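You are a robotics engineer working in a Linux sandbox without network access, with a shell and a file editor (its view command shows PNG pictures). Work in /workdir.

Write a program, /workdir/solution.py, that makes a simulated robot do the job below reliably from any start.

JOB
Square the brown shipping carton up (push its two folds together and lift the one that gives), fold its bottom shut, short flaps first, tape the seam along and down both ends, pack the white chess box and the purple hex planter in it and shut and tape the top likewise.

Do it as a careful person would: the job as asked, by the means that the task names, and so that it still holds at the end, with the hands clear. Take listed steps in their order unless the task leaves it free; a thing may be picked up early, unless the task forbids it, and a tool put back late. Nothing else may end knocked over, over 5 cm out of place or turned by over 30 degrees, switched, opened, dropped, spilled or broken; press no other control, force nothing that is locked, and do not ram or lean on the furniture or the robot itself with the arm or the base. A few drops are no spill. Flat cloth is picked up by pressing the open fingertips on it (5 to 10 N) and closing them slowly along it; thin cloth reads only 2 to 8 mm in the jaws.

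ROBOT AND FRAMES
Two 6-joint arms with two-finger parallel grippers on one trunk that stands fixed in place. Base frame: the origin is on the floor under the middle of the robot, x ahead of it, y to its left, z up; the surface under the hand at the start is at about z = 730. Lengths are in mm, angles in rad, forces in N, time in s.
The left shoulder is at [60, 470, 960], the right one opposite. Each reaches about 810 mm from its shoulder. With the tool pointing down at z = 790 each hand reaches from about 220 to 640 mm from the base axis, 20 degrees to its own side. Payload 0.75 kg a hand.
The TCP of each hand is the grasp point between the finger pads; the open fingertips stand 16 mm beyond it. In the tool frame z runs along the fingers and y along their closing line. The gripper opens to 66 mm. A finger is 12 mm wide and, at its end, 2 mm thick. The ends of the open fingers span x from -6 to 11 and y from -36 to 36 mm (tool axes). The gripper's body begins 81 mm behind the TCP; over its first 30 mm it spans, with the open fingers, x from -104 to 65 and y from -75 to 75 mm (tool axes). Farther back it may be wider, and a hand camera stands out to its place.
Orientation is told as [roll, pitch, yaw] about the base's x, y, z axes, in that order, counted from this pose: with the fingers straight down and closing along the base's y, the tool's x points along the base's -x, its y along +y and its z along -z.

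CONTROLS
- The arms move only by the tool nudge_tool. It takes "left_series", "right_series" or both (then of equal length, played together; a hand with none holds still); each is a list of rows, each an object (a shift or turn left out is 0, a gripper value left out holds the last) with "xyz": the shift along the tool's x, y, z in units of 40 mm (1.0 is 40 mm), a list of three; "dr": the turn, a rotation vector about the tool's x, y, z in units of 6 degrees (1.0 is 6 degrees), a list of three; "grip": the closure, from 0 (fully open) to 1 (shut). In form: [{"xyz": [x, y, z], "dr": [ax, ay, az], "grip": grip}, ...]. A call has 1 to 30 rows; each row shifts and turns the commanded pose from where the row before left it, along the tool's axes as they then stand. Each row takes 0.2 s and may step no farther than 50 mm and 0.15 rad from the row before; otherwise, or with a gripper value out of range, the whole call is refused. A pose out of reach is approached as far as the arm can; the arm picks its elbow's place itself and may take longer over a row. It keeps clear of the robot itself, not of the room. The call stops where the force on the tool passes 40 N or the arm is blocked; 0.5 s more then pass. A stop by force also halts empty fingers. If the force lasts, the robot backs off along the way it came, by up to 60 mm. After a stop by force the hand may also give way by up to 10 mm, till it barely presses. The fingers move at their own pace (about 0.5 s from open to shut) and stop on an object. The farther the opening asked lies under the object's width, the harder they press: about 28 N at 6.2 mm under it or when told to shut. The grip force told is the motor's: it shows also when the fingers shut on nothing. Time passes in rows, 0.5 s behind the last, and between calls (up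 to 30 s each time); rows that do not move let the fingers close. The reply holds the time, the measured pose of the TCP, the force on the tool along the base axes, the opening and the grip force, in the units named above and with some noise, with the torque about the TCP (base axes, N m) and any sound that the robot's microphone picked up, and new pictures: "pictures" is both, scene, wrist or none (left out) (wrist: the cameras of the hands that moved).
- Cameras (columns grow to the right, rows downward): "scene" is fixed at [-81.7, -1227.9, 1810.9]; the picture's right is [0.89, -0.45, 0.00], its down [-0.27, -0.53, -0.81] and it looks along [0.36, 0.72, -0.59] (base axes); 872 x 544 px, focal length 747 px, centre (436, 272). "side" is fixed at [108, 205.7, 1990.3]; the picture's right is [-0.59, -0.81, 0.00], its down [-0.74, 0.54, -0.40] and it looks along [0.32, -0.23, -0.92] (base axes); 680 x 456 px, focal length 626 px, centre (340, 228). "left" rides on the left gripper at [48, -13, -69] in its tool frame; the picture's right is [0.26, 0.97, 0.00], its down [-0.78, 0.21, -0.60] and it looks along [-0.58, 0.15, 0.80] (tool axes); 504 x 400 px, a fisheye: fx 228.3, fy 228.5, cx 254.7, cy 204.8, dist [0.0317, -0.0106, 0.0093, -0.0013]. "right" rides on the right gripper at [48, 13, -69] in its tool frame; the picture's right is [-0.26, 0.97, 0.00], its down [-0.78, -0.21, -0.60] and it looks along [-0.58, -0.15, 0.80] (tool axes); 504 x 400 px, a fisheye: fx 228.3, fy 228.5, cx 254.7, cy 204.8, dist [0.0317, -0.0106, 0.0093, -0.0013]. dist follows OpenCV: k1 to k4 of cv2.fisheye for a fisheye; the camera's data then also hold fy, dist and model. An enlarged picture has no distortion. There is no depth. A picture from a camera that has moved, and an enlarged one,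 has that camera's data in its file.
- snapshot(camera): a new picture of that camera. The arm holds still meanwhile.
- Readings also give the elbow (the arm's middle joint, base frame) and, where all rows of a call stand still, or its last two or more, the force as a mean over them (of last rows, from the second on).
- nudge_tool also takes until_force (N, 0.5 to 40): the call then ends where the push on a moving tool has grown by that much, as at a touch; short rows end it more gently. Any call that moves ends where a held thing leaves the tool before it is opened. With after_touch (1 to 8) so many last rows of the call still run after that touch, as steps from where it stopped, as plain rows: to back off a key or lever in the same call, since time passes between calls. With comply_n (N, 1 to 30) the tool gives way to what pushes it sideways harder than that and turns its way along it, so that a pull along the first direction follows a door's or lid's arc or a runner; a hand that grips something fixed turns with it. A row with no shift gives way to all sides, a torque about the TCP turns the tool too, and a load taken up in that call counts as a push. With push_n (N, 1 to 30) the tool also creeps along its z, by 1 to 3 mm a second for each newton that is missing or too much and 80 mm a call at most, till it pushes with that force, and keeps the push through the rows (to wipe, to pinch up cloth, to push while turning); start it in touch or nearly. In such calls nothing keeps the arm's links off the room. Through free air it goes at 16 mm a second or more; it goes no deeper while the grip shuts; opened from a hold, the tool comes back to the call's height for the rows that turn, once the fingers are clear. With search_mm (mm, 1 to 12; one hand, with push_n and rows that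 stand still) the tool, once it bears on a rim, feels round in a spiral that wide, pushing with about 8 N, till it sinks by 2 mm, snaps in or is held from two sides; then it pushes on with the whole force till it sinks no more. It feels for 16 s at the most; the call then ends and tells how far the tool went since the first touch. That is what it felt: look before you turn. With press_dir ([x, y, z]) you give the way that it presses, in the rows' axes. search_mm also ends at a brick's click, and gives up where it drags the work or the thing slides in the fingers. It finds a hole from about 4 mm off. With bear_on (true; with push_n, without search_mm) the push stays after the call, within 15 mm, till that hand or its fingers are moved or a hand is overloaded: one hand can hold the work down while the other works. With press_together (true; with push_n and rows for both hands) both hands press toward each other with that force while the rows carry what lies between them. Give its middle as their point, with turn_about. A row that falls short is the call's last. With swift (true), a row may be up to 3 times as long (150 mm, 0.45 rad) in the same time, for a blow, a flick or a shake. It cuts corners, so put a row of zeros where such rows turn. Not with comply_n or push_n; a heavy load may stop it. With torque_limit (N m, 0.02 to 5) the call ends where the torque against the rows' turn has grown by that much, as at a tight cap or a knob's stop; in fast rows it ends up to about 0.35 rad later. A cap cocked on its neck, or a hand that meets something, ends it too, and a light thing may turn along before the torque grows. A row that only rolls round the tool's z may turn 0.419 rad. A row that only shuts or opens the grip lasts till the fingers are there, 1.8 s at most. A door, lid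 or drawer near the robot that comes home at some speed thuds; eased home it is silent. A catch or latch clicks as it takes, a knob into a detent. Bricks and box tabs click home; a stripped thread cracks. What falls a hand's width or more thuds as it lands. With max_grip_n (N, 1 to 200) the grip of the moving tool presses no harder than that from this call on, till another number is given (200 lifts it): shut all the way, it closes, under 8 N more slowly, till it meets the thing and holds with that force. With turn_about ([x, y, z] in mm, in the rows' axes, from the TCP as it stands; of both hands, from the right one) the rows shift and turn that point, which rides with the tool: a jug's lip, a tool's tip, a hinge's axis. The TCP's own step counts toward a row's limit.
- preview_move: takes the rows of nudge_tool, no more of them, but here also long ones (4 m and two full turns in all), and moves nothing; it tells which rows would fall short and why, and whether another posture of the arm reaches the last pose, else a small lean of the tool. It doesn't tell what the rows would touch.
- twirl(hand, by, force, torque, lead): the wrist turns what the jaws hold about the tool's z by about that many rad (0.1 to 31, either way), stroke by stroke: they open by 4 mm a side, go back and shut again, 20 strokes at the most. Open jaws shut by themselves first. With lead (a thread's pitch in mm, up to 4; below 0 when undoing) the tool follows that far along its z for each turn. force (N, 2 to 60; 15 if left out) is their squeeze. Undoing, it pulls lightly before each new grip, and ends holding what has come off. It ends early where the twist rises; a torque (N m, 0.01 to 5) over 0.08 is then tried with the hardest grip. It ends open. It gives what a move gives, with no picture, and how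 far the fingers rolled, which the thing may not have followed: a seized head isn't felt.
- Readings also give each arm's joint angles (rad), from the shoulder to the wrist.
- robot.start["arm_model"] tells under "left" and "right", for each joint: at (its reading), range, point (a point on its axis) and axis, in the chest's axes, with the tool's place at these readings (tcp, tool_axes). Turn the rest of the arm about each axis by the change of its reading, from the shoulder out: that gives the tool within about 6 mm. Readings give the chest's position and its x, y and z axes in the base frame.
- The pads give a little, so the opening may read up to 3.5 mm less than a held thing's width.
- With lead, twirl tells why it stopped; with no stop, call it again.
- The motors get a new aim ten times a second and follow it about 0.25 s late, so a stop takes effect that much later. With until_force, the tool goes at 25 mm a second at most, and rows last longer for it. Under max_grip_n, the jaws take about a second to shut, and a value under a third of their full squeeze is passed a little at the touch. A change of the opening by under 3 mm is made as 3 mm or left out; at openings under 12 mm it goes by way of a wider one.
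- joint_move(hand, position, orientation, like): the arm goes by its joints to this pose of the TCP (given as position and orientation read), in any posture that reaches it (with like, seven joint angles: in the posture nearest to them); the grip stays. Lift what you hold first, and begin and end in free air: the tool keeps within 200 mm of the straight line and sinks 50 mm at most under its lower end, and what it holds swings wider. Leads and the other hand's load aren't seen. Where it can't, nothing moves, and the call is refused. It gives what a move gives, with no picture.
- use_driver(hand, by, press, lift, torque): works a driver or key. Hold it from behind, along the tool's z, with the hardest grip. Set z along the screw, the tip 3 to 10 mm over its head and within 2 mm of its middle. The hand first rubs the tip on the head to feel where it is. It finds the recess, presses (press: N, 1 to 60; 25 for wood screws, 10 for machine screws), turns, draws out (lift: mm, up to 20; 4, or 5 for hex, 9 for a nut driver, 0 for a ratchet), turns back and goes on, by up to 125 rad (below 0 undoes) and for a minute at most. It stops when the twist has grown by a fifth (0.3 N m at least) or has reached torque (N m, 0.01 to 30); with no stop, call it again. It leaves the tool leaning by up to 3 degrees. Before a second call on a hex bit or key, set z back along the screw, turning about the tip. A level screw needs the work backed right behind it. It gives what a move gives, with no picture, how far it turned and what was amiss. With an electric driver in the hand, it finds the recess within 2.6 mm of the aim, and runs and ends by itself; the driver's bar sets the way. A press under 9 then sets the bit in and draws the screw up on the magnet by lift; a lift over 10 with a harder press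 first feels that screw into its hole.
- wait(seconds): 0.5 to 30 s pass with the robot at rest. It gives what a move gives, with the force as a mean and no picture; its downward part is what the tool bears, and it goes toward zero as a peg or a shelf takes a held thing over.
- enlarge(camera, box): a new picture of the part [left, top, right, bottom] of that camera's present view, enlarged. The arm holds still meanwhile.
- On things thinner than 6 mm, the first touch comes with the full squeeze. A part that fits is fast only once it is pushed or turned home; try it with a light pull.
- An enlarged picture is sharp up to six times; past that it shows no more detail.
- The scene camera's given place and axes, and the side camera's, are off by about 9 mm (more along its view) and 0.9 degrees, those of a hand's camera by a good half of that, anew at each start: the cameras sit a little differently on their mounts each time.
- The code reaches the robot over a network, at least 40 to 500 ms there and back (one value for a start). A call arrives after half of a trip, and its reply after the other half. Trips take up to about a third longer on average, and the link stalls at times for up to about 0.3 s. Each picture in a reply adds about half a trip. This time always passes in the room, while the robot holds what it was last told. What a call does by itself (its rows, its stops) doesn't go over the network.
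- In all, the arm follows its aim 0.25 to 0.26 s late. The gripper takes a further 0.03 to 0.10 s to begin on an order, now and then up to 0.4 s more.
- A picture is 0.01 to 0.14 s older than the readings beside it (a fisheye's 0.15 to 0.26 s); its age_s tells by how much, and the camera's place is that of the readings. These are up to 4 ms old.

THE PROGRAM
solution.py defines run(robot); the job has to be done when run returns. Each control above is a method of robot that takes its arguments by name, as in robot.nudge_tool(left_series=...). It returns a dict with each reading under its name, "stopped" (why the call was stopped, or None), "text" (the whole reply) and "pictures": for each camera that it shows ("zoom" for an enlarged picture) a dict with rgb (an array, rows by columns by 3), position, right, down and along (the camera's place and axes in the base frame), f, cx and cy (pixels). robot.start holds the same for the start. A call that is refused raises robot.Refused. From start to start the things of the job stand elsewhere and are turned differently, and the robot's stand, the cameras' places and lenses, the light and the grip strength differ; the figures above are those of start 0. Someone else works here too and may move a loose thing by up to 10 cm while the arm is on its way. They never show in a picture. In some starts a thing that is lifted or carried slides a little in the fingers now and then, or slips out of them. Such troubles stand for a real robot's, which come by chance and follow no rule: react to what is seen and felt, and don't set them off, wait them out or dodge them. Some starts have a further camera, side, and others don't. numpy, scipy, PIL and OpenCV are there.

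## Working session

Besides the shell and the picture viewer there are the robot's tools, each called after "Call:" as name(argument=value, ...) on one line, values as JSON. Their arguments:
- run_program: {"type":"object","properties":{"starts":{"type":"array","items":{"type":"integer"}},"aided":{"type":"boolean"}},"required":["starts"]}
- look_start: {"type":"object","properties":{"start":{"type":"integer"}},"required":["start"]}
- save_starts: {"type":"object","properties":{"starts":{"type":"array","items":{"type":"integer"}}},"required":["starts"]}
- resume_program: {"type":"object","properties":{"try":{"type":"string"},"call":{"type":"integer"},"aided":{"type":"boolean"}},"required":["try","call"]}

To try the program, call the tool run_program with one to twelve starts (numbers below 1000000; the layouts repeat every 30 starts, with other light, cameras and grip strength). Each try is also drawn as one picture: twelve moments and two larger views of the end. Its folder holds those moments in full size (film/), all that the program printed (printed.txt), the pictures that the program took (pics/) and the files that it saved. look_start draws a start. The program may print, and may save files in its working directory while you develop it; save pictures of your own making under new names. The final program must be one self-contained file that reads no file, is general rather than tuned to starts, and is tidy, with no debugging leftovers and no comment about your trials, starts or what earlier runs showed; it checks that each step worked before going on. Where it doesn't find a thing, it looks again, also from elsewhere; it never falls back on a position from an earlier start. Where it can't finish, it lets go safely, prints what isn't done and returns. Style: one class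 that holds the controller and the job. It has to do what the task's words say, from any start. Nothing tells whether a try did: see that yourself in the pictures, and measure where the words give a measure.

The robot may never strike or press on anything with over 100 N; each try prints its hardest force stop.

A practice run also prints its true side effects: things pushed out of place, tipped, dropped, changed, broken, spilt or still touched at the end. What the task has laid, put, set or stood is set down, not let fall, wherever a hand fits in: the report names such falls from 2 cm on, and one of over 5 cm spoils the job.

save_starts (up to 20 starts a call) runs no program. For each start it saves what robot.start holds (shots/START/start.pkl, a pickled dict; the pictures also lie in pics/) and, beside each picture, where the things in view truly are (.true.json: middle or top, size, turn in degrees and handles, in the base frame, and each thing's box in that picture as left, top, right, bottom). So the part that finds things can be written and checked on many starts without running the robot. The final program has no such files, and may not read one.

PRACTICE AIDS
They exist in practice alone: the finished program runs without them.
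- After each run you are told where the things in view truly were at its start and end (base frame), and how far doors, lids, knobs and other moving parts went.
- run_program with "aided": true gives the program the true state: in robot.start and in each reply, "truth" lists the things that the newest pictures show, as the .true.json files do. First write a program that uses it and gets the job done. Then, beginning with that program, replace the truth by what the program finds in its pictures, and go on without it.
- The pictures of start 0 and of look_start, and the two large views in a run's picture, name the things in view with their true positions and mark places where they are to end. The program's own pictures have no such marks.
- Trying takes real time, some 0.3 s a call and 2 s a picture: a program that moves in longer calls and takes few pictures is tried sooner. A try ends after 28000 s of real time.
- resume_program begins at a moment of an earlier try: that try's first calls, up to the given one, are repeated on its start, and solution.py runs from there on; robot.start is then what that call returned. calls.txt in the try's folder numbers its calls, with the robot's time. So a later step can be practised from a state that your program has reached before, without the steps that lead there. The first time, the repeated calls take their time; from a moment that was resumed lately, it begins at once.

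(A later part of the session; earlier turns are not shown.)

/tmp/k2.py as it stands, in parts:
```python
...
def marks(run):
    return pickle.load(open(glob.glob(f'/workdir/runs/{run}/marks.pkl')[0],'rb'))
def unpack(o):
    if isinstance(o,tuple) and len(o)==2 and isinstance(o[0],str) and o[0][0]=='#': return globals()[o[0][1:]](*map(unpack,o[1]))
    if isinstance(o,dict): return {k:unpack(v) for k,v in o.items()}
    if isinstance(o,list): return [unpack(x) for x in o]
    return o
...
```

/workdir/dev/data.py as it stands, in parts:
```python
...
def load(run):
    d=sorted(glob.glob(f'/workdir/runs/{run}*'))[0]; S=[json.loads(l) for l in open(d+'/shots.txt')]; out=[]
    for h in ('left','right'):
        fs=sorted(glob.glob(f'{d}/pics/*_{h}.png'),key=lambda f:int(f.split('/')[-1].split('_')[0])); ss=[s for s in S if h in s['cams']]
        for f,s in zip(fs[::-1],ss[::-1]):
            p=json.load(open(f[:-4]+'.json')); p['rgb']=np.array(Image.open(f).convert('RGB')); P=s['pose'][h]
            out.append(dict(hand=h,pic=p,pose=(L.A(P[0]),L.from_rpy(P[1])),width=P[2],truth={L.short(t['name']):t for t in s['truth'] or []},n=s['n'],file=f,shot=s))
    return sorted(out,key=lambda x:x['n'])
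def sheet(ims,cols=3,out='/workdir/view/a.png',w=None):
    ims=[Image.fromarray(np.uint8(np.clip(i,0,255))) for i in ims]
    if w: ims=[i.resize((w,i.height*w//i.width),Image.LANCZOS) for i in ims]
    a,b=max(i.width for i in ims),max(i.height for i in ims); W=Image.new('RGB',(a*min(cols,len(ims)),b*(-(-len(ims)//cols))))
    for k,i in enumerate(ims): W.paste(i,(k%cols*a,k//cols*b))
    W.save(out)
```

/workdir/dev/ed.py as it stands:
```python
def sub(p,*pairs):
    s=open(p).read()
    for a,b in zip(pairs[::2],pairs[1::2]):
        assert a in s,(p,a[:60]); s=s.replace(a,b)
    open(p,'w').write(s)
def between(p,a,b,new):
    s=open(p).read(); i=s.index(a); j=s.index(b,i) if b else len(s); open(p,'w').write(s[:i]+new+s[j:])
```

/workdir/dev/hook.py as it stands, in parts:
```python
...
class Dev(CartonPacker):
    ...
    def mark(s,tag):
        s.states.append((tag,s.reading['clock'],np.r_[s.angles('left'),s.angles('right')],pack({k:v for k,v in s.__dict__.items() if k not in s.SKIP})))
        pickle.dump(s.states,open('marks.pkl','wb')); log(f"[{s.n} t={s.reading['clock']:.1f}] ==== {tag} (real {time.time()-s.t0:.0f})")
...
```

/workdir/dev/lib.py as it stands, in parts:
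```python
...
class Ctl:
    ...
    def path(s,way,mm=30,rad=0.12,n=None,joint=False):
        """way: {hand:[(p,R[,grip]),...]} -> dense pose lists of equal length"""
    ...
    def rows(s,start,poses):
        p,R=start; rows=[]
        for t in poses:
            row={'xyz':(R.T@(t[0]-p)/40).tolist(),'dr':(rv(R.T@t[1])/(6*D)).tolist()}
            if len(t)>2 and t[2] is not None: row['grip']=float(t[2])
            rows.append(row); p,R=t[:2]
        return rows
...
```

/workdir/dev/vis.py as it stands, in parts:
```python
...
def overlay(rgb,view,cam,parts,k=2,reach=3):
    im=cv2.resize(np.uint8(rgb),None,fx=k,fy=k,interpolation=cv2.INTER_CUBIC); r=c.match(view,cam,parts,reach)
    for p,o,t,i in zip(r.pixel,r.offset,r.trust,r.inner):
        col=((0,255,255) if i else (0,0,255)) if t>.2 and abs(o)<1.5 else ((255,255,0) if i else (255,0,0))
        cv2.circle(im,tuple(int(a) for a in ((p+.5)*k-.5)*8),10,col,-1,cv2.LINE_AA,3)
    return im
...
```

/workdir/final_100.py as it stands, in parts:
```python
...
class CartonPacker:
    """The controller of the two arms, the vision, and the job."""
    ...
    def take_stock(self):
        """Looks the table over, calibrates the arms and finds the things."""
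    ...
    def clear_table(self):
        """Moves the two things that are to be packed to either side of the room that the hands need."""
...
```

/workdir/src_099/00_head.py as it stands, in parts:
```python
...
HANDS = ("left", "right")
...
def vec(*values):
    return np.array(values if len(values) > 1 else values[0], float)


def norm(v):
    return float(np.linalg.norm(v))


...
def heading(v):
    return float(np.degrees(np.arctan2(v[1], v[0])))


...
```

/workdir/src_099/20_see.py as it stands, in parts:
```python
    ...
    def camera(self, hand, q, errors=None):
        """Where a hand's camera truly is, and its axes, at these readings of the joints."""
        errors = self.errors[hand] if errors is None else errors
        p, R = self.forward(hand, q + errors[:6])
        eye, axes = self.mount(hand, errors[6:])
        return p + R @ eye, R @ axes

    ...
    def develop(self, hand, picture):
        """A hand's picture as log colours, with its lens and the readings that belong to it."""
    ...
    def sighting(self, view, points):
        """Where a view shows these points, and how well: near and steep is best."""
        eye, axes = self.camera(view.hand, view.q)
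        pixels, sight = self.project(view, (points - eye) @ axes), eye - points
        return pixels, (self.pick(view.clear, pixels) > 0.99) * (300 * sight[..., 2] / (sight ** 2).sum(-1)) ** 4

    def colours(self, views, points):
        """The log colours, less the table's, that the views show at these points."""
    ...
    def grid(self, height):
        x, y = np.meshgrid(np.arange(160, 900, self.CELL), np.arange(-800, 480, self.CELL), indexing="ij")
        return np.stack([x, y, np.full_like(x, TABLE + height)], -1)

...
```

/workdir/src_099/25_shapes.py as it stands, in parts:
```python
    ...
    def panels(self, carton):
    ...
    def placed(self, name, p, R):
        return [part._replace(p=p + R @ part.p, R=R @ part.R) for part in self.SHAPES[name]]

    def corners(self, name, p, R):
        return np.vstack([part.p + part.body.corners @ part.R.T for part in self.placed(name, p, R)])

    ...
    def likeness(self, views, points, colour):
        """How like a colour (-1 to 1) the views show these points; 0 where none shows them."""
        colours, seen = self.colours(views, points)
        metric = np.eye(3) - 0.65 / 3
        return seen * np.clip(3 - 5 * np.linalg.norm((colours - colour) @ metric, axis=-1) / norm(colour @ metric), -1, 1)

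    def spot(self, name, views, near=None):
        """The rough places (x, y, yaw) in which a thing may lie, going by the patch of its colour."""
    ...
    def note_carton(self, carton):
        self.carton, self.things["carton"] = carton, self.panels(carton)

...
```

View /workdir/runs/100_start71/film.png

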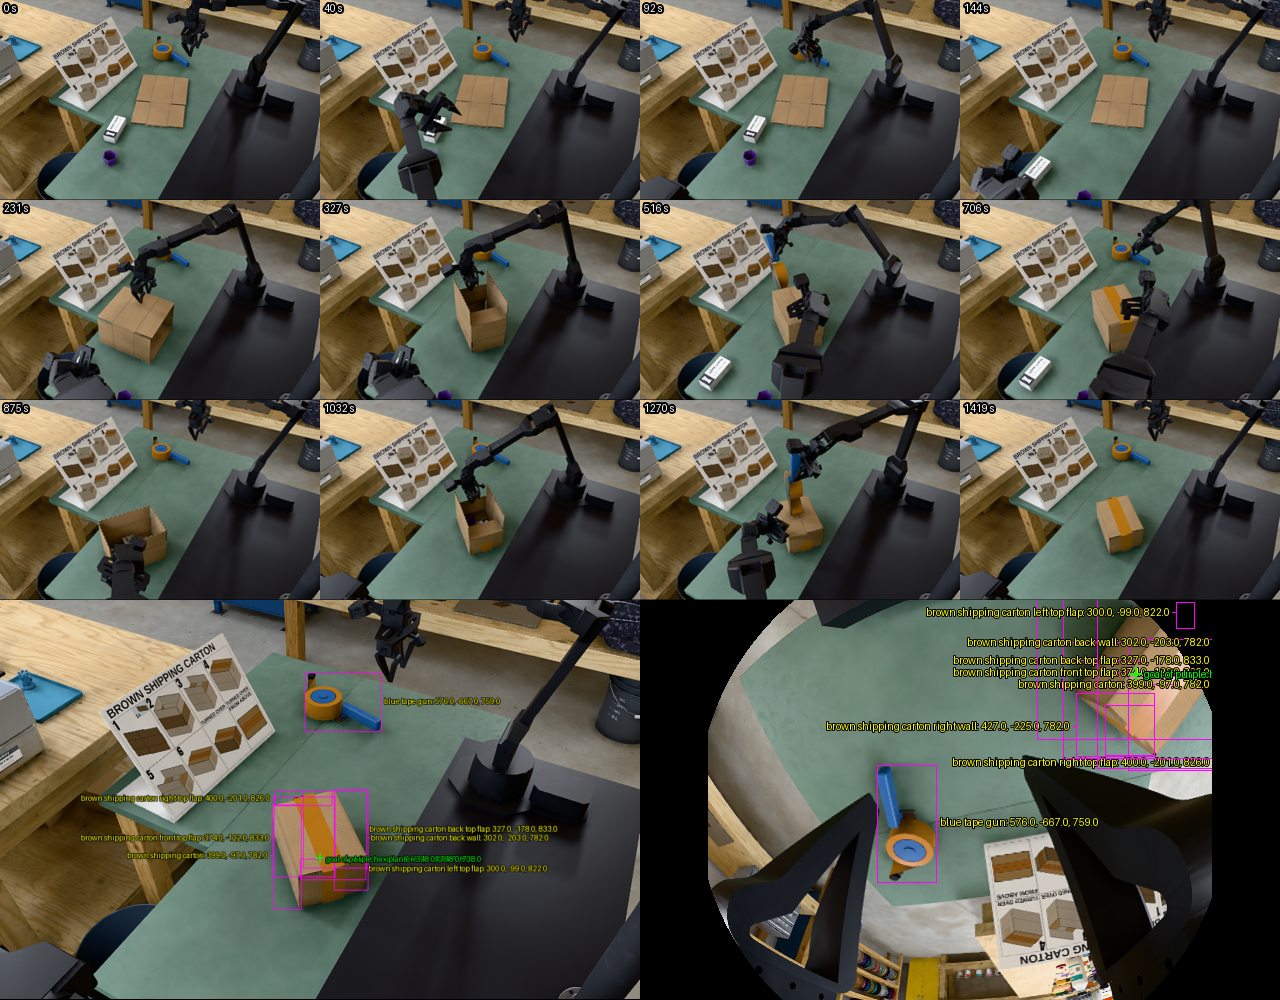

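```bash
cd /workdir && cat > tools/tapes.py <<'E'
#!/usr/bin/env python3
"""tapes.py RUN starts...: for each start, the low views of both ends of the bottom tape and of the top tape"""
import sys,glob,json,os,re,numpy as np,cv2
from PIL import Image,ImageDraw
run=sys.argv[1]; rows=[]
def flat(f,J,size=250):
    eye=np.array(J['position']); R=np.array([J[k] for k in('right','down','along')])
    im=np.array(Image.open(f).convert('RGB'))
    z=R.T@np.array([0,-.3,1]); z/=np.linalg.norm(z); x=np.cross(z,[0,0,1]); x/=np.linalg.norm(x); y=np.cross(z,x)
    u,v=np.meshgrid(*[np.linspace(-.48,.48,size)]*2); d=(z+u[...,None]*x+v[...,None]*y)@R.T
    r=np.hypot(d[...,0],d[...,1])+1e-9; a=np.arctan2(r,d[...,2]); a=a*(1+sum(k*a**(2*i+2) for i,k in enumerate(J['dist'])))
    return cv2.remap(im,np.float32(J['cx']+J['f']*a*d[...,0]/r),np.float32(J['cy']+J['fy']*a*d[...,1]/r),cv2.INTER_CUBIC)
for s in sys.argv[2:]:
    fs=sorted(glob.glob(f'/workdir/runs/{run}_start{s}/pics/*_[lr]*.png'),key=lambda f:int(os.path.basename(f).split('_')[0]))
    J=[json.load(open(f[:-3]+'json')) for f in fs]; seq=''.join(os.path.basename(f).split('_')[1][0] for f in fs)
    at=[m.start() for m in re.finditer('(?=llrr)',seq) if m.start()>40 and J[m.start()+1]['position'][1]>J[m.start()+3]['position'][1]+150 and J[m.start()+1]['position'][2]<J[m.start()]['position'][2] and J[m.start()]['position'][2]>960 and J[m.start()+2]['position'][2]>960 and J[m.start()-1]['position'][1]<-330]
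    print(s,at,len(seq))
    ims=[Image.fromarray(flat(fs[a+k],J[a+k])) for a in (at[0],at[-1]) for k in (1,3)]
    for im,t in zip(ims,('bottom L','bottom R','top L','top R')): ImageDraw.Draw(im).text((2,2),f'{s} {t}',fill=(255,255,0))
    rows.append(np.hstack(ims))
if len(rows)%2: rows.append(0*rows[0])
Image.fromarray(np.vstack([np.hstack(rows[i:i+2]) for i in range(0,len(rows),2)])).save('/workdir/view/a.png')
E
python tools/tapes.py 100 60 61 62 63 64 65 66 67 68 69 70 71
```

```text
60 [] 185Traceback (most recent call last):
  File "/workdir/tools/tapes.py", line 18, in <module>
    ims=[Image.fromarray(flat(fs[a+k],J[a+k])) for a in (at[0],at[-1]) for k in (1,3)]
                                                         ~~^^^
IndexError: list index out of range
```

View /workdir/view/a.png

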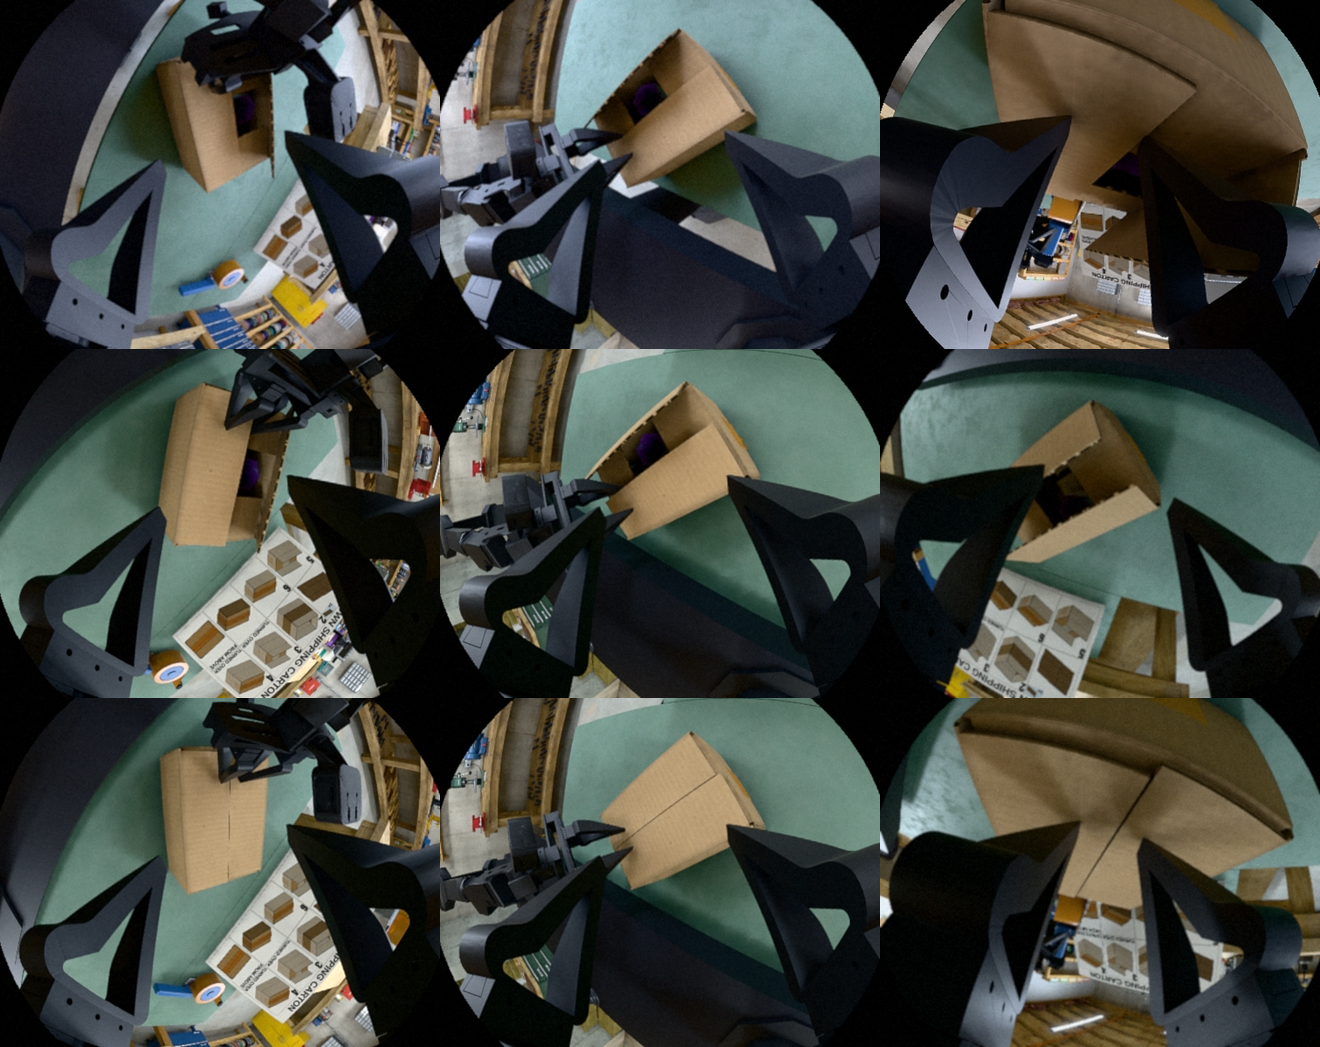

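```bash
cd /workdir && python - <<'E'
import sys; sys.path.insert(0,'dev')
from ed import *
sub('tools/tapes.py',""" and J[m.start()+1]['position'][1]>J[m.start()+3]['position'][1]+150 and J[m.start()+1]['position'][2]<J[m.start()]['position'][2] and J[m.start()]['position'][2]>960 and J[m.start()+2]['position'][2]>960 and J[m.start()-1]['position'][1]<-330]""",
""" and seq[m.start()-6:m.start()].count('r')>=4 and J[m.start()]['position'][2]>980 and J[m.start()+2]['position'][2]>980]""",
"print(s,at,len(seq))","print(s,at,len(seq),'' if len(at)==2 else seq)")
E
rm view/a.png; python tools/tapes.py 100 60 61 62 63 64 65 66 67 68 69 70 71
```

```text
60 [66, 106, 141, 180] 185 lrlllllllrrrrrrrlllllllrrrrrrrlllllllrrrrrrrllllllrrlrrrrrrrrrrrrrllrrrrrrrlrrrrrrlrrrrrrrrrlrrrrrrlrlrrrrllrrrrrllllllllllrrrrrrrrrrrrrrrrrrllrrrrrrrlrrrrrlrrrrrrrrlrrrrrrlrlrrrrrllrrr
61 [107, 138, 192] 197 lrlllllllrrrrrrrllllrrrlrrrrrrrrrrrrrllrrrrrrrlrrrrrlrrrrlrrrrrlrrrlrrrlrrrrrlrrlrrrrlrrrlrrrlrrrlrlrlrrrrrllrrrrrllllllllllrrrrrrrrrrrrrrllrrrrrrrlrrrrrrlrrrrlrrrlrrrlrrrlrrrlrlrrrrrrlrlrrrrrllrrr
62 [76, 107, 145] 150 lrlllllllrrrrrrrllllrrlrrrrrrrrrrrrrllrrrrrrrlrrrrrrlrrrrrrrrrlrrrrrrlrlrrrrllrrrrrllllllllllrrrrrrrrrrrrrrllrrrrrrrlrrrrrlrrrrrrrrlrrrrrrlrlrrrrllrrr
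63 [45, 179, 212, 251] 256 lrlllllllrrrrrrrllllrrrlrrrlrrrlrrrrrrrrrrrrrllrrrrrrrlrrrrrlrrrrrrrrrrlrrrrrlrrrlrrlrrrrrlrrrrrlrrrrrlrrrrrlrrrrrlrrrrlrrrrlrrrlrrrlrrrrlrrrrlrrrlrrrrlrrrrlrrrrlrrrrlrrrlrlrlrrrrllrrrrrllllllllllllrrrrrrrrrrrrrrllrrrrrrrlrrrrrlrrrrrrrrlrrrrrrlrlrrrrrllrrr
64 [43, 82, 113, 151] 156 lrlllllllrrrrrrrllllrrrrrlrrrlrrrrrrrrrrrrrllrrrrrrrlrrrrrlrrrrrrrrlrrrrrrlrlrrrrrllrrrrrllllllllllrrrrrrrrrrrrrrllrrrrrrrlrrrrrlrrrrrrrrlrrrrrrlrlrrrrllrrr
65 [74, 105, 144] 149 lrlllllllrrrrrrrllllrrlrrrrrrrrrrrrrllrrrrrrrlrrrrrlrrrrrrrlrrrrrrlrlrrrrrllrrrrrllllllllllrrrrrrrrrrrrrrllrrrrrrrlrrrrrrlrrrrrrrrlrrrrrrlrlrrrrllrrr
66 [75, 106, 145] 150 lrlllllllrrrrrrrllllrrrlrrrrrrrrrrrrrllrrrrrrrlrrrrrlrrrrrrrlrrrrrrlrlrrrrrllrrrrrllllllllllrrrrrrrrrrrrrrllrrrrrrrlrrrrrlrrrrrrrrlrrrrrrlrlrrrrrllrrr
67 [78, 109, 149] 154 lrlllllllrrrrrrrllllrrrlrrrrrrrrrrrrrrllrrrrrrrlrrrrrrlrrrrrrrrlrrrrrrlrlrrrrrllrrrrrllllllllllrrrrrrrrrrrrrrllrrrrrrrlrrrrrrlrrrrrrrrlrrrrrrlrlrrrrrllrrr
68 [78, 109, 147] 152 lrlllllllrrrrrrrllrrllrrrlrrrrrrrrrrrrrllrrrrrrrlrrrrrrlrrrrrrrlrrrrrrlrlrrrrrllrrrrrllllllllllrrrrrrrrrrrrrrllrrrrrrrlrrrrrlrrrrrrrlrrrrrrlrlrrrrrllrrr
69 [65, 104, 135, 176] 181 lrlllllllrrrrrrrlllllllrrrrrrrllllllllllllllllrrrlrrrrrrrrrrrrrrrllrrrrrrrlrrrrrlrrrrrrrrlrrrrrrlrlrrrrrllrrrrrllllllllllrrrrrrrrrrrrrrllrrrrrrrlrrrrrrlrrrrrrrrrlrrrrrrlrlrrrrrllrrr
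70 [42, 83, 114, 154] 159 lrlllllllrrrrrrrllllrrrrlrrrrrrrrrrrrrrrrrllrrrrrrrlrrrrrrlrrrrrrrrrrlrrrrrrlrlrrrrllrrrrrllllllllllrrrrrrrrrrrrrrllrrrrrrrlrrrrrlrrrrrrrrrlrrrrrrlrlrrrrrllrrr
71 [79, 110, 150] 155 lrlllllllrrrrrrrllllrrrlrrrrrrrrrrrrrllrrrrrrrlrrrrrlrrrlrrrrrrrlrrrrrrlrlrrrrrllrrrrrllllllllllrrrrrrrrrrrrrrllrrrrrrrlrrrrrrlrrrrrrrrlrrrrrrlrlrrrrrllrrr
```

```bash
cd /workdir && sed -i "s/for a in (at\[0\],at\[-1\])/for a in (seq.rindex('llrrr',0,seq.rindex('llllllll')),at[-1])/; s/print(s,at,len(seq),.*/pass/" tools/tapes.py && python tools/tapes.py 100 60 61 62 63 64 65 66 67 68 69 70 71
```

```text
(no output)
```

View /workdir/view/a.png

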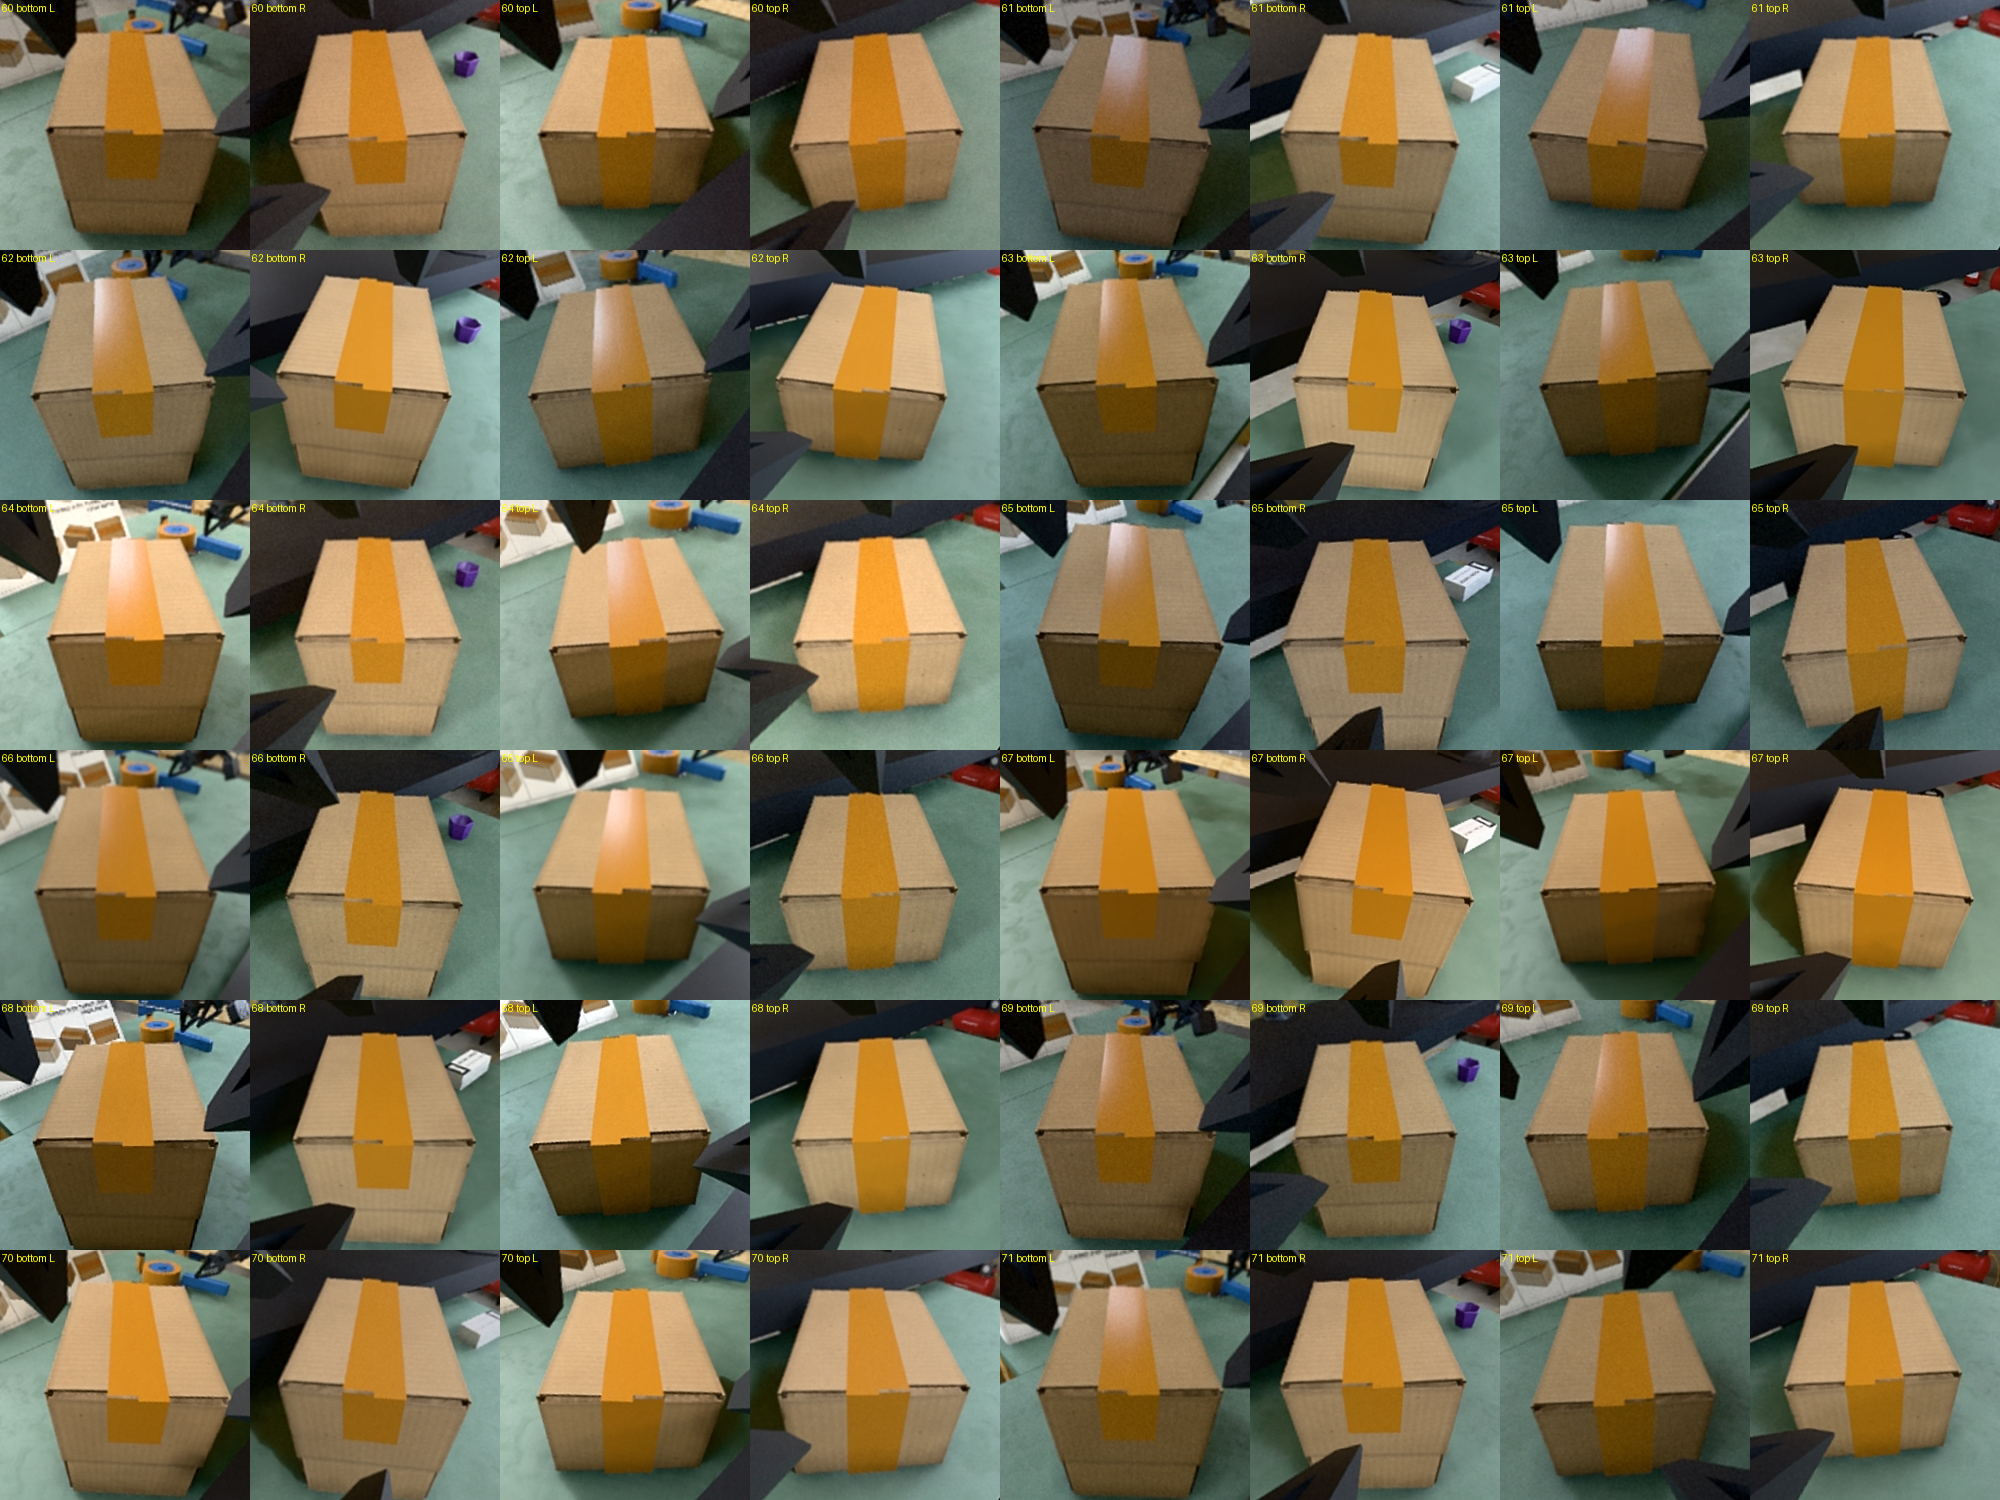

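```bash
cd /workdir
cat > tests/t.py <<'E'
cal0=CartonPacker.calibrate
def cal(s,views):
    flat,f=cal0(s,views); log('calibrate',round(f.share,2),f.shares,I(flat.p)); return flat,f
Dev.calibrate=cal
def test(c):
    c.take_stock(); c.mark('step0'); c.clear_table()
E
tools/build tests/t.py; python - <<'E'
import re,glob
for run in ('098_start20','098_start31','098_start39','098_start45','098_start47','098_start41'):
    L=open(f'/workdir/runs/{run}/log.txt').read().split('==== step7')[-1].split('\n'); last=None; out=[]
    for l in L:
        m=re.search(r'T\[(\d+|\?) (\d+|\?) (-?\d+|\?) (-?\d+|\?)\]',l)
        if m and '?' not in m[0] and not l.startswith('  carton') and (m[1],m[2])!=last:
            last=(m[1],m[2]); out.append((re.sub(r'\[\d+ t=[\d.]+\] ','',l).split(' w8')[0].split(' rol')[0])+':'+m[1]+'/'+m[2])
    print(run,' '.join(out))
E
```

```text
2205 solution.py
098_start20 folded 1:93/172 folded 3:93/94 folded 2:93/92 held:93/91 -98:98/92 -98:99/92 -84:99/93 -67:100/93 20:100/92 touch:99/92
098_start31 folded 1:97/92 folded 1:97/172 folded 3:97/96 held:100/96 touch:104/96 -98:108/96 -98:109/96 -32:110/96 3:109/96 20:108/96 touch:107/96 156:106/96
098_start39 folded 1:92/172 folded 3:92/92 folded 2:92/90 held:93/91 -157:94/91 -98:98/93 -98:99/93 -84:100/93 3:99/92 touch:98/92
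098_start45 folded 0:172/0 folded 1:93/172 folded 3:93/94 folded 2:93/93 touch:95/93 -98:101/93 -98:102/93
098_start47 folded 1:94/172 folded 3:94/94 touch:96/94 -98:101/94 -98:103/94
098_start41 folded 1:95/91 folded 3:95/52 folded 0:172/52 folded 1:100/172 folded 3:100/94 -98:106/94 -14:107/94 38:106/94 124:105/94
```

Call:
run_program(starts=[60,69], aided=true)

```text
start 60: the program ran to its end; ended at 125 s after 71 calls; force stops 0; side effects: none; picture: runs/101_start60/film.png
truly, at the start (base frame, mm): brown shipping carton middle [443.0, -101.0, 732.0], turned -123.0 degrees; white chess box middle [529.0, 107.0, 749.0], turned -51.0 degrees; brown shipping carton inside top [405.0, -76.0, 803.0], turned -123.0 degrees; purple hex planter middle [491.0, 216.0, 751.0], turned -12.0 degrees; brown shipping carton back top flap middle [439.0, -265.0, 741.0], turned to 0.0 degrees (shut 90.0, open 0.0); brown shipping carton back wall middle [366.0, -218.0, 741.0], turned to 178.0 degrees (shut 90.0, open 0.0); brown shipping carton front top flap middle [515.0, -148.0, 732.0], turned to 0.0 degrees (shut 90.0, open 0.0); brown shipping carton left top flap middle [531.0, -116.0, 738.0], turned to 0.0 degrees (shut 90.0, open 0.0); brown shipping carton left wall middle [462.0, -71.0, 738.0], turned to 2.0 degrees (shut 90.0, open 0.0); brown shipping carton back bottom flap middle [294.0, -171.0, 741.0], turned to 0.0 degrees (shut 90.0, open 0.0); brown shipping carton front bottom flap middle [370.0, -54.0, 732.0], turned to 0.0 degrees (shut 90.0, open 0.0); brown shipping carton left bottom flap middle [393.0, -26.0, 738.0], turned to 0.0 degrees (shut 90.0, open 0.0); carton leaflet middle [794.0, -164.0, 863.0], turned -94.0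 degrees; blue tape gun middle [637.0, -497.0, 759.0], turned 1.0 degrees
truly, at the end (base frame, mm): brown shipping carton middle [443.0, -101.0, 732.0], turned -123.0 degrees; white chess box middle [509.0, 201.0, 749.0], turned -90.0 degrees; brown shipping carton inside top [405.0, -76.0, 803.0], turned -123.0 degrees; purple hex planter middle [286.0, 195.0, 751.0], turned -13.0 degrees; brown shipping carton left bottom flap middle [393.0, -26.0, 738.0], turned to 0.0 degrees (shut 90.0, open 0.0); brown shipping carton left wall middle [462.0, -71.0, 738.0], turned to 2.0 degrees (shut 90.0, open 0.0); brown shipping carton front bottom flap middle [370.0, -54.0, 732.0], turned to 0.0 degrees (shut 90.0, open 0.0); brown shipping carton left top flap middle [531.0, -116.0, 738.0], turned to 0.0 degrees (shut 90.0, open 0.0); brown shipping carton front top flap middle [515.0, -148.0, 732.0], turned to 0.0 degrees (shut 90.0, open 0.0); brown shipping carton right top flap middle [416.0, -292.0, 734.0], turned to -0.0 degrees (shut 90.0, open 0.0); brown shipping carton right wall middle [347.0, -248.0, 734.0], turned to 2.0 degrees (shut 90.0, open 0.0); brown shipping carton back top flap middle [439.0, -265.0, 741.0], turned to 0.0 degrees (shut 90.0, open 0.0); brown shipping carton back wall middle [366.0, -218.0, 741.0], turned to 178.0 degrees (shut 90.0, open 0.0); brown shipping carton right bottom flap middle [278.0, -202.0, 734.0], turned to -0.0 degrees (shut 90.0, open 0.0); brown shipping carton back bottom flap middle [294.0, -171.0, 741.0], turned to 0.0 degrees (shut 90.0, open 0.0); blue tape gun middle [637.0, -497.0, 759.0], turned 1.0 degrees
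truly, parts that move: brown shipping carton back top flap turns from 90 (shut) to 0 (open) degrees: 0 at the start, 0 to 0 on the way, 0 at the end; brown shipping carton back wall turns from 90 (shut) to 0 (open) degrees: 178 at the start, 178 to 178 on the way, 178 at the end; brown shipping carton front top flap turns from 90 (shut) to 0 (open) degrees: 0 at the start, 0 to 0 on the way, 0 at the end; brown shipping carton left top flap turns from 90 (shut) to 0 (open) degrees: 0 at the start, 0 to 0 on the way, 0 at the end; brown shipping carton left wall turns from 90 (shut) to 0 (open) degrees: 2 at the start, 2 to 2 on the way, 2 at the end; brown shipping carton back bottom flap turns from 90 (shut) to 0 (open) degrees: 0 at the start, 0 to 0 on the way, 0 at the end; brown shipping carton front bottom flap turns from 90 (shut) to 0 (open) degrees: 0 at the start, 0 to 0 on the way, 0 at the end; brown shipping carton left bottom flap turns from 90 (shut) to 0 (open) degrees: 0 at the start, 0 to 0 on the way, 0 at the end

start 69: the program ran to its end; ended at 291 s after 149 calls; force stops 0; side effects: none; picture: runs/101_start69/film.png
truly, at the start (base frame, mm): brown shipping carton middle [504.0, -171.0, 732.0], turned -81.0 degrees; white chess box middle [553.0, 51.0, 749.0], turned 75.0 degrees; brown shipping carton inside top [460.0, -178.0, 803.0], turned -81.0 degrees; purple hex planter middle [483.0, 166.0, 751.0], turned -90.0 degrees; brown shipping carton back bottom flap middle [441.0, -322.0, 741.0], turned to 0.0 degrees (shut 90.0, open 0.0); brown shipping carton back wall middle [526.0, -309.0, 741.0], turned to 178.0 degrees (shut 90.0, open 0.0); brown shipping carton front bottom flap middle [418.0, -184.0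, 732.0], turned to 0.0 degrees (shut 90.0, open 0.0); brown shipping carton left bottom flap middle [417.0, -149.0, 738.0], turned to 0.0 degrees (shut 90.0, open 0.0); brown shipping carton back top flap middle [611.0, -295.0, 741.0], turned to 0.0 degrees (shut 90.0, open 0.0); brown shipping carton left wall middle [498.0, -136.0, 738.0], turned to 2.0 degrees (shut 90.0, open 0.0); brown shipping carton front top flap middle [589.0, -157.0, 732.0], turned to 0.0 degrees (shut 90.0, open 0.0); brown shipping carton left top flap middle [579.0, -123.0, 738.0], turned to 0.0 degrees (shut 90.0, open 0.0); blue tape gun middle [637.0, -548.0, 759.0], turned -17.0 degrees
truly, at the end (base frame, mm): brown shipping carton middle [504.0, -171.0, 732.0], turned -81.0 degrees; white chess box middle [507.0, 196.0, 749.0], turned 90.0 degrees; brown shipping carton inside top [460.0, -178.0, 803.0], turned -81.0 degrees; purple hex planter middle [288.0, 200.0, 751.0], turned -82.0 degrees; brown shipping carton left top flap middle [579.0, -123.0, 738.0], turned to 0.0 degrees (shut 90.0, open 0.0); brown shipping carton left wall middle [498.0, -136.0, 738.0], turned to 2.0 degrees (shut 90.0, open 0.0); brown shipping carton back bottom flap middle [441.0, -322.0, 741.0], turned to 0.0 degrees (shut 90.0, open 0.0); brown shipping carton left bottom flap middle [417.0, -149.0, 738.0], turned to 0.0 degrees (shut 90.0, open 0.0); brown shipping carton front top flap middle [589.0, -157.0, 732.0], turned to 0.0 degrees (shut 90.0, open 0.0); brown shipping carton back wall middle [526.0, -309.0, 741.0], turned to 178.0 degrees (shut 90.0, open 0.0); brown shipping carton front bottom flap middle [418.0, -184.0, 732.0], turned to 0.0 degrees (shut 90.0, open 0.0)
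truly, parts that move: brown shipping carton back bottom flap turns from 90 (shut) to 0 (open) degrees: 0 at the start, 0 to 0 on the way, 0 at the end; brown shipping carton back wall turns from 90 (shut) to 0 (open) degrees: 178 at the start, 178 to 178 on the way, 178 at the end; brown shipping carton front bottom flap turns from 90 (shut) to 0 (open) degrees: 0 at the start, 0 to 0 on the way, 0 at the end; brown shipping carton left bottom flap turns from 90 (shut) to 0 (open) degrees: 0 at the start, 0 to 0 on the way, 0 at the end; brown shipping carton back top flap turns from 90 (shut) to 0 (open) degrees: 0 at the start, 0 to 0 on the way, 0 at the end; brown shipping carton left wall turns from 90 (shut) to 0 (open) degrees: 2 at the start, 2 to 2 on the way, 2 at the end; brown shipping carton front top flap turns from 90 (shut) to 0 (open) degrees: 0 at the start, 0 to 0 on the way, 0 at the end; brown shipping carton left top flap turns from 90 (shut) to 0 (open) degrees: 0 at the start, 0 to 0 on the way, 0 at the end
```

```bash
cd /workdir && cp final_100.py solution.py; tools/s 101 60; tools/s 101 69; sed -n 40,80p runs/100_start60/calls.txt | tr '\n' ';' | cut -c1-900
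```

```text
# 101_start60
calibrate 0.94 [0.97 0.99 1.   0.98 1.   1.   0.99 1.   0.8  1.   1.   0.93 0.62 0.83 1.   1.  ] (402,-162,736)
  locate chess True at(529,104) err(0,-3) 1
  locate plant True at(491,214) err(0,-2) -5
  locate tape  True at(670,-491) err(-2,-3) 0
offset [-2.5 -2.7  0. ]
[47 85.6] ==== step0 (real 59)
  locate plant True at(490,211) err(2,-2) -5
  locate plant True at(285,191) err(1,-1) -3
  locate chess True at(530,102) err(3,-2) -0
  locate chess True at(510,196) err(3,-2) -0
[70 124.6] end (real 91)
# 101_start69
calibrate 0.99 [1.   0.99 0.99 0.97 0.99 0.99 0.99 0.98 0.99 1.   0.96 0.99 1.   0.97 1.   1.  ] (519,-237,736)
  locate chess False
  locate chess False
  locate chess False
  locate chess False
  locate chess False
  locate chess False
  locate chess False
  locate chess False
  locate chess False
  locate chess False
  locate chess False
  locate chess False
  locate chess True at(556,55) err(3,4) 0
  locate plant True at(484,167) err(1,1) 4
  locate tape  True at(681,-546) err(8,4) 1
offset [ 4.19  2.73 -0.  ]
[118 234.4] ==== step0 (real 164)
  locate plant True at(484,168) err(-3,-1) -0
  locate plant True at(289,201) err(-3,-1) -0
  locate chess True at(557,53) err(-1,-1) -0
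  locate chess True at(556,54) err(-1,1) -0
  locate chess True at(509,199) err(-2,0) 0
[148 290.5] end (real 205)
40 71.9 s snapshot;41 74.1 s nudge_tool;42 75.3 s wait;43 75.4 s snapshot;44 81.8 s nudge_tool;45 83.0 s wait;46 83.2 s snapshot;47 85.8 s nudge_tool;48 88.9 s nudge_tool;49 94.0 s nudge_tool;50 95.2 s wait;51 95.3 s snapshot;52 97.8 s nudge_tool;53 98.9 s wait;54 99.1 s snapshot;55 102.5 s nudge_tool;56 103.7 s wait;57 103.8 s snapshot;58 108.0 s nudge_tool;59 109.2 s wait;60 109.4 s snapshot;61 114.8 s nudge_tool;62 115.9 s wait;63 116.1 s snapshot;64 118.3 s nudge_tool;65 119.5 s wait;66 119.6 s snapshot;67 121.2 s nudge_tool;68 122.4 s wait;69 122.6 s snapshot;70 125.8 s nudge_tool;71 129.3 s nudge_tool;72 130.4 s wait;73 130.6 s snapshot;74 135.4 s nudge_tool;75 136.6 s wait;76 136.8 s snapshot;77 143.6 s nudge_tool;78 144.8 s wait;79 144.9 s snapshot;80 148.9 s nudge_tool;
```

```bash
cd /workdir && tools/offline && cat > /tmp/m1.py <<'E'
exec(open('/tmp/k2.py').read().split("import json\nfrom PIL")[0])
def survey_views(run,n=14):
    st=unpack(marks(run)[0][3]); c.errors=st['errors']; c.tone=st['tone']; c.things={}; c.places={}; c.note_carton(st['carton'])
    V=[]
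    for d in load(run)[:n]:
        s=d['shot']
        for h in HANDS: c.reading[h+'_joint angles']=np.insert(vec(s['q'][h]),2,0); c.reading[h+'_width']=s['pose'][h][2]
        v=c.develop(d['hand'],d['pic']); v.rgb=d['pic']['rgb']; v.truth=d['truth']; V.append(v)
    return st,V
if __name__=='__main__':
    st,V=survey_views('101_start69'); P=st['places']['chess box']; print(P.p,heading(P.R[:,0]))
    print(np.round(c.spot('chess box',V)))
    pts=P.p+vec([(x,y,37) for x in (-20,0,20,40,55) for y in (-15,0,15)])@P.R.T
    print(c.colours(V,pts)[0].mean(0),c.MARKS['chess box'][0],c.tone)
    best=sorted(V,key=lambda v:-c.sighting(v,c.corners('chess box',P.p,P.R))[1].sum())[:3]
    ims=[]
    for v in best:
        im=overlay(v.rgb,v,c.camera(v.hand,v.q),c.placed('chess box',P.p,P.R),k=3); x,y=(c.sighting(v,P.p[None])[0][0]*3).astype(int)
        ims.append(np.pad(im,((200,200),(200,200),(0,0)))[y:y+400,x:x+400])
    L_=c.likeness(V,c.grid(34),vec(c.MARKS['chess box'][0])); ims.append(cv2.resize(np.dstack([(L_+1)*127]*3),(400,400)))
    st,V=survey_views('101_start60'); v=V[12]; ims.append(overlay(v.rgb,v,c.camera(v.hand,v.q),c.panels(st['carton']),k=1)[:,50:450])
    sheet(ims,5)
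E
python /tmp/m1.py
```

```text
[556.37  54.67 730.  ] -104.91383705587202
[[ 772. -138.   90.]
 [ 772. -102.  270.]
 [ 772. -230.   90.]
 [ 772. -194.  270.]
 [ 772. -330.   90.]
 [ 772. -294.  270.]
 [ 772.  -22.   90.]
 [ 772.   14.  270.]]
[0.72 0.5  0.65] (0.68, 0.5, 0.58) {'left': array([4.52, 4.77, 4.66]), 'right': array([4.71, 4.97, 4.89])}
```

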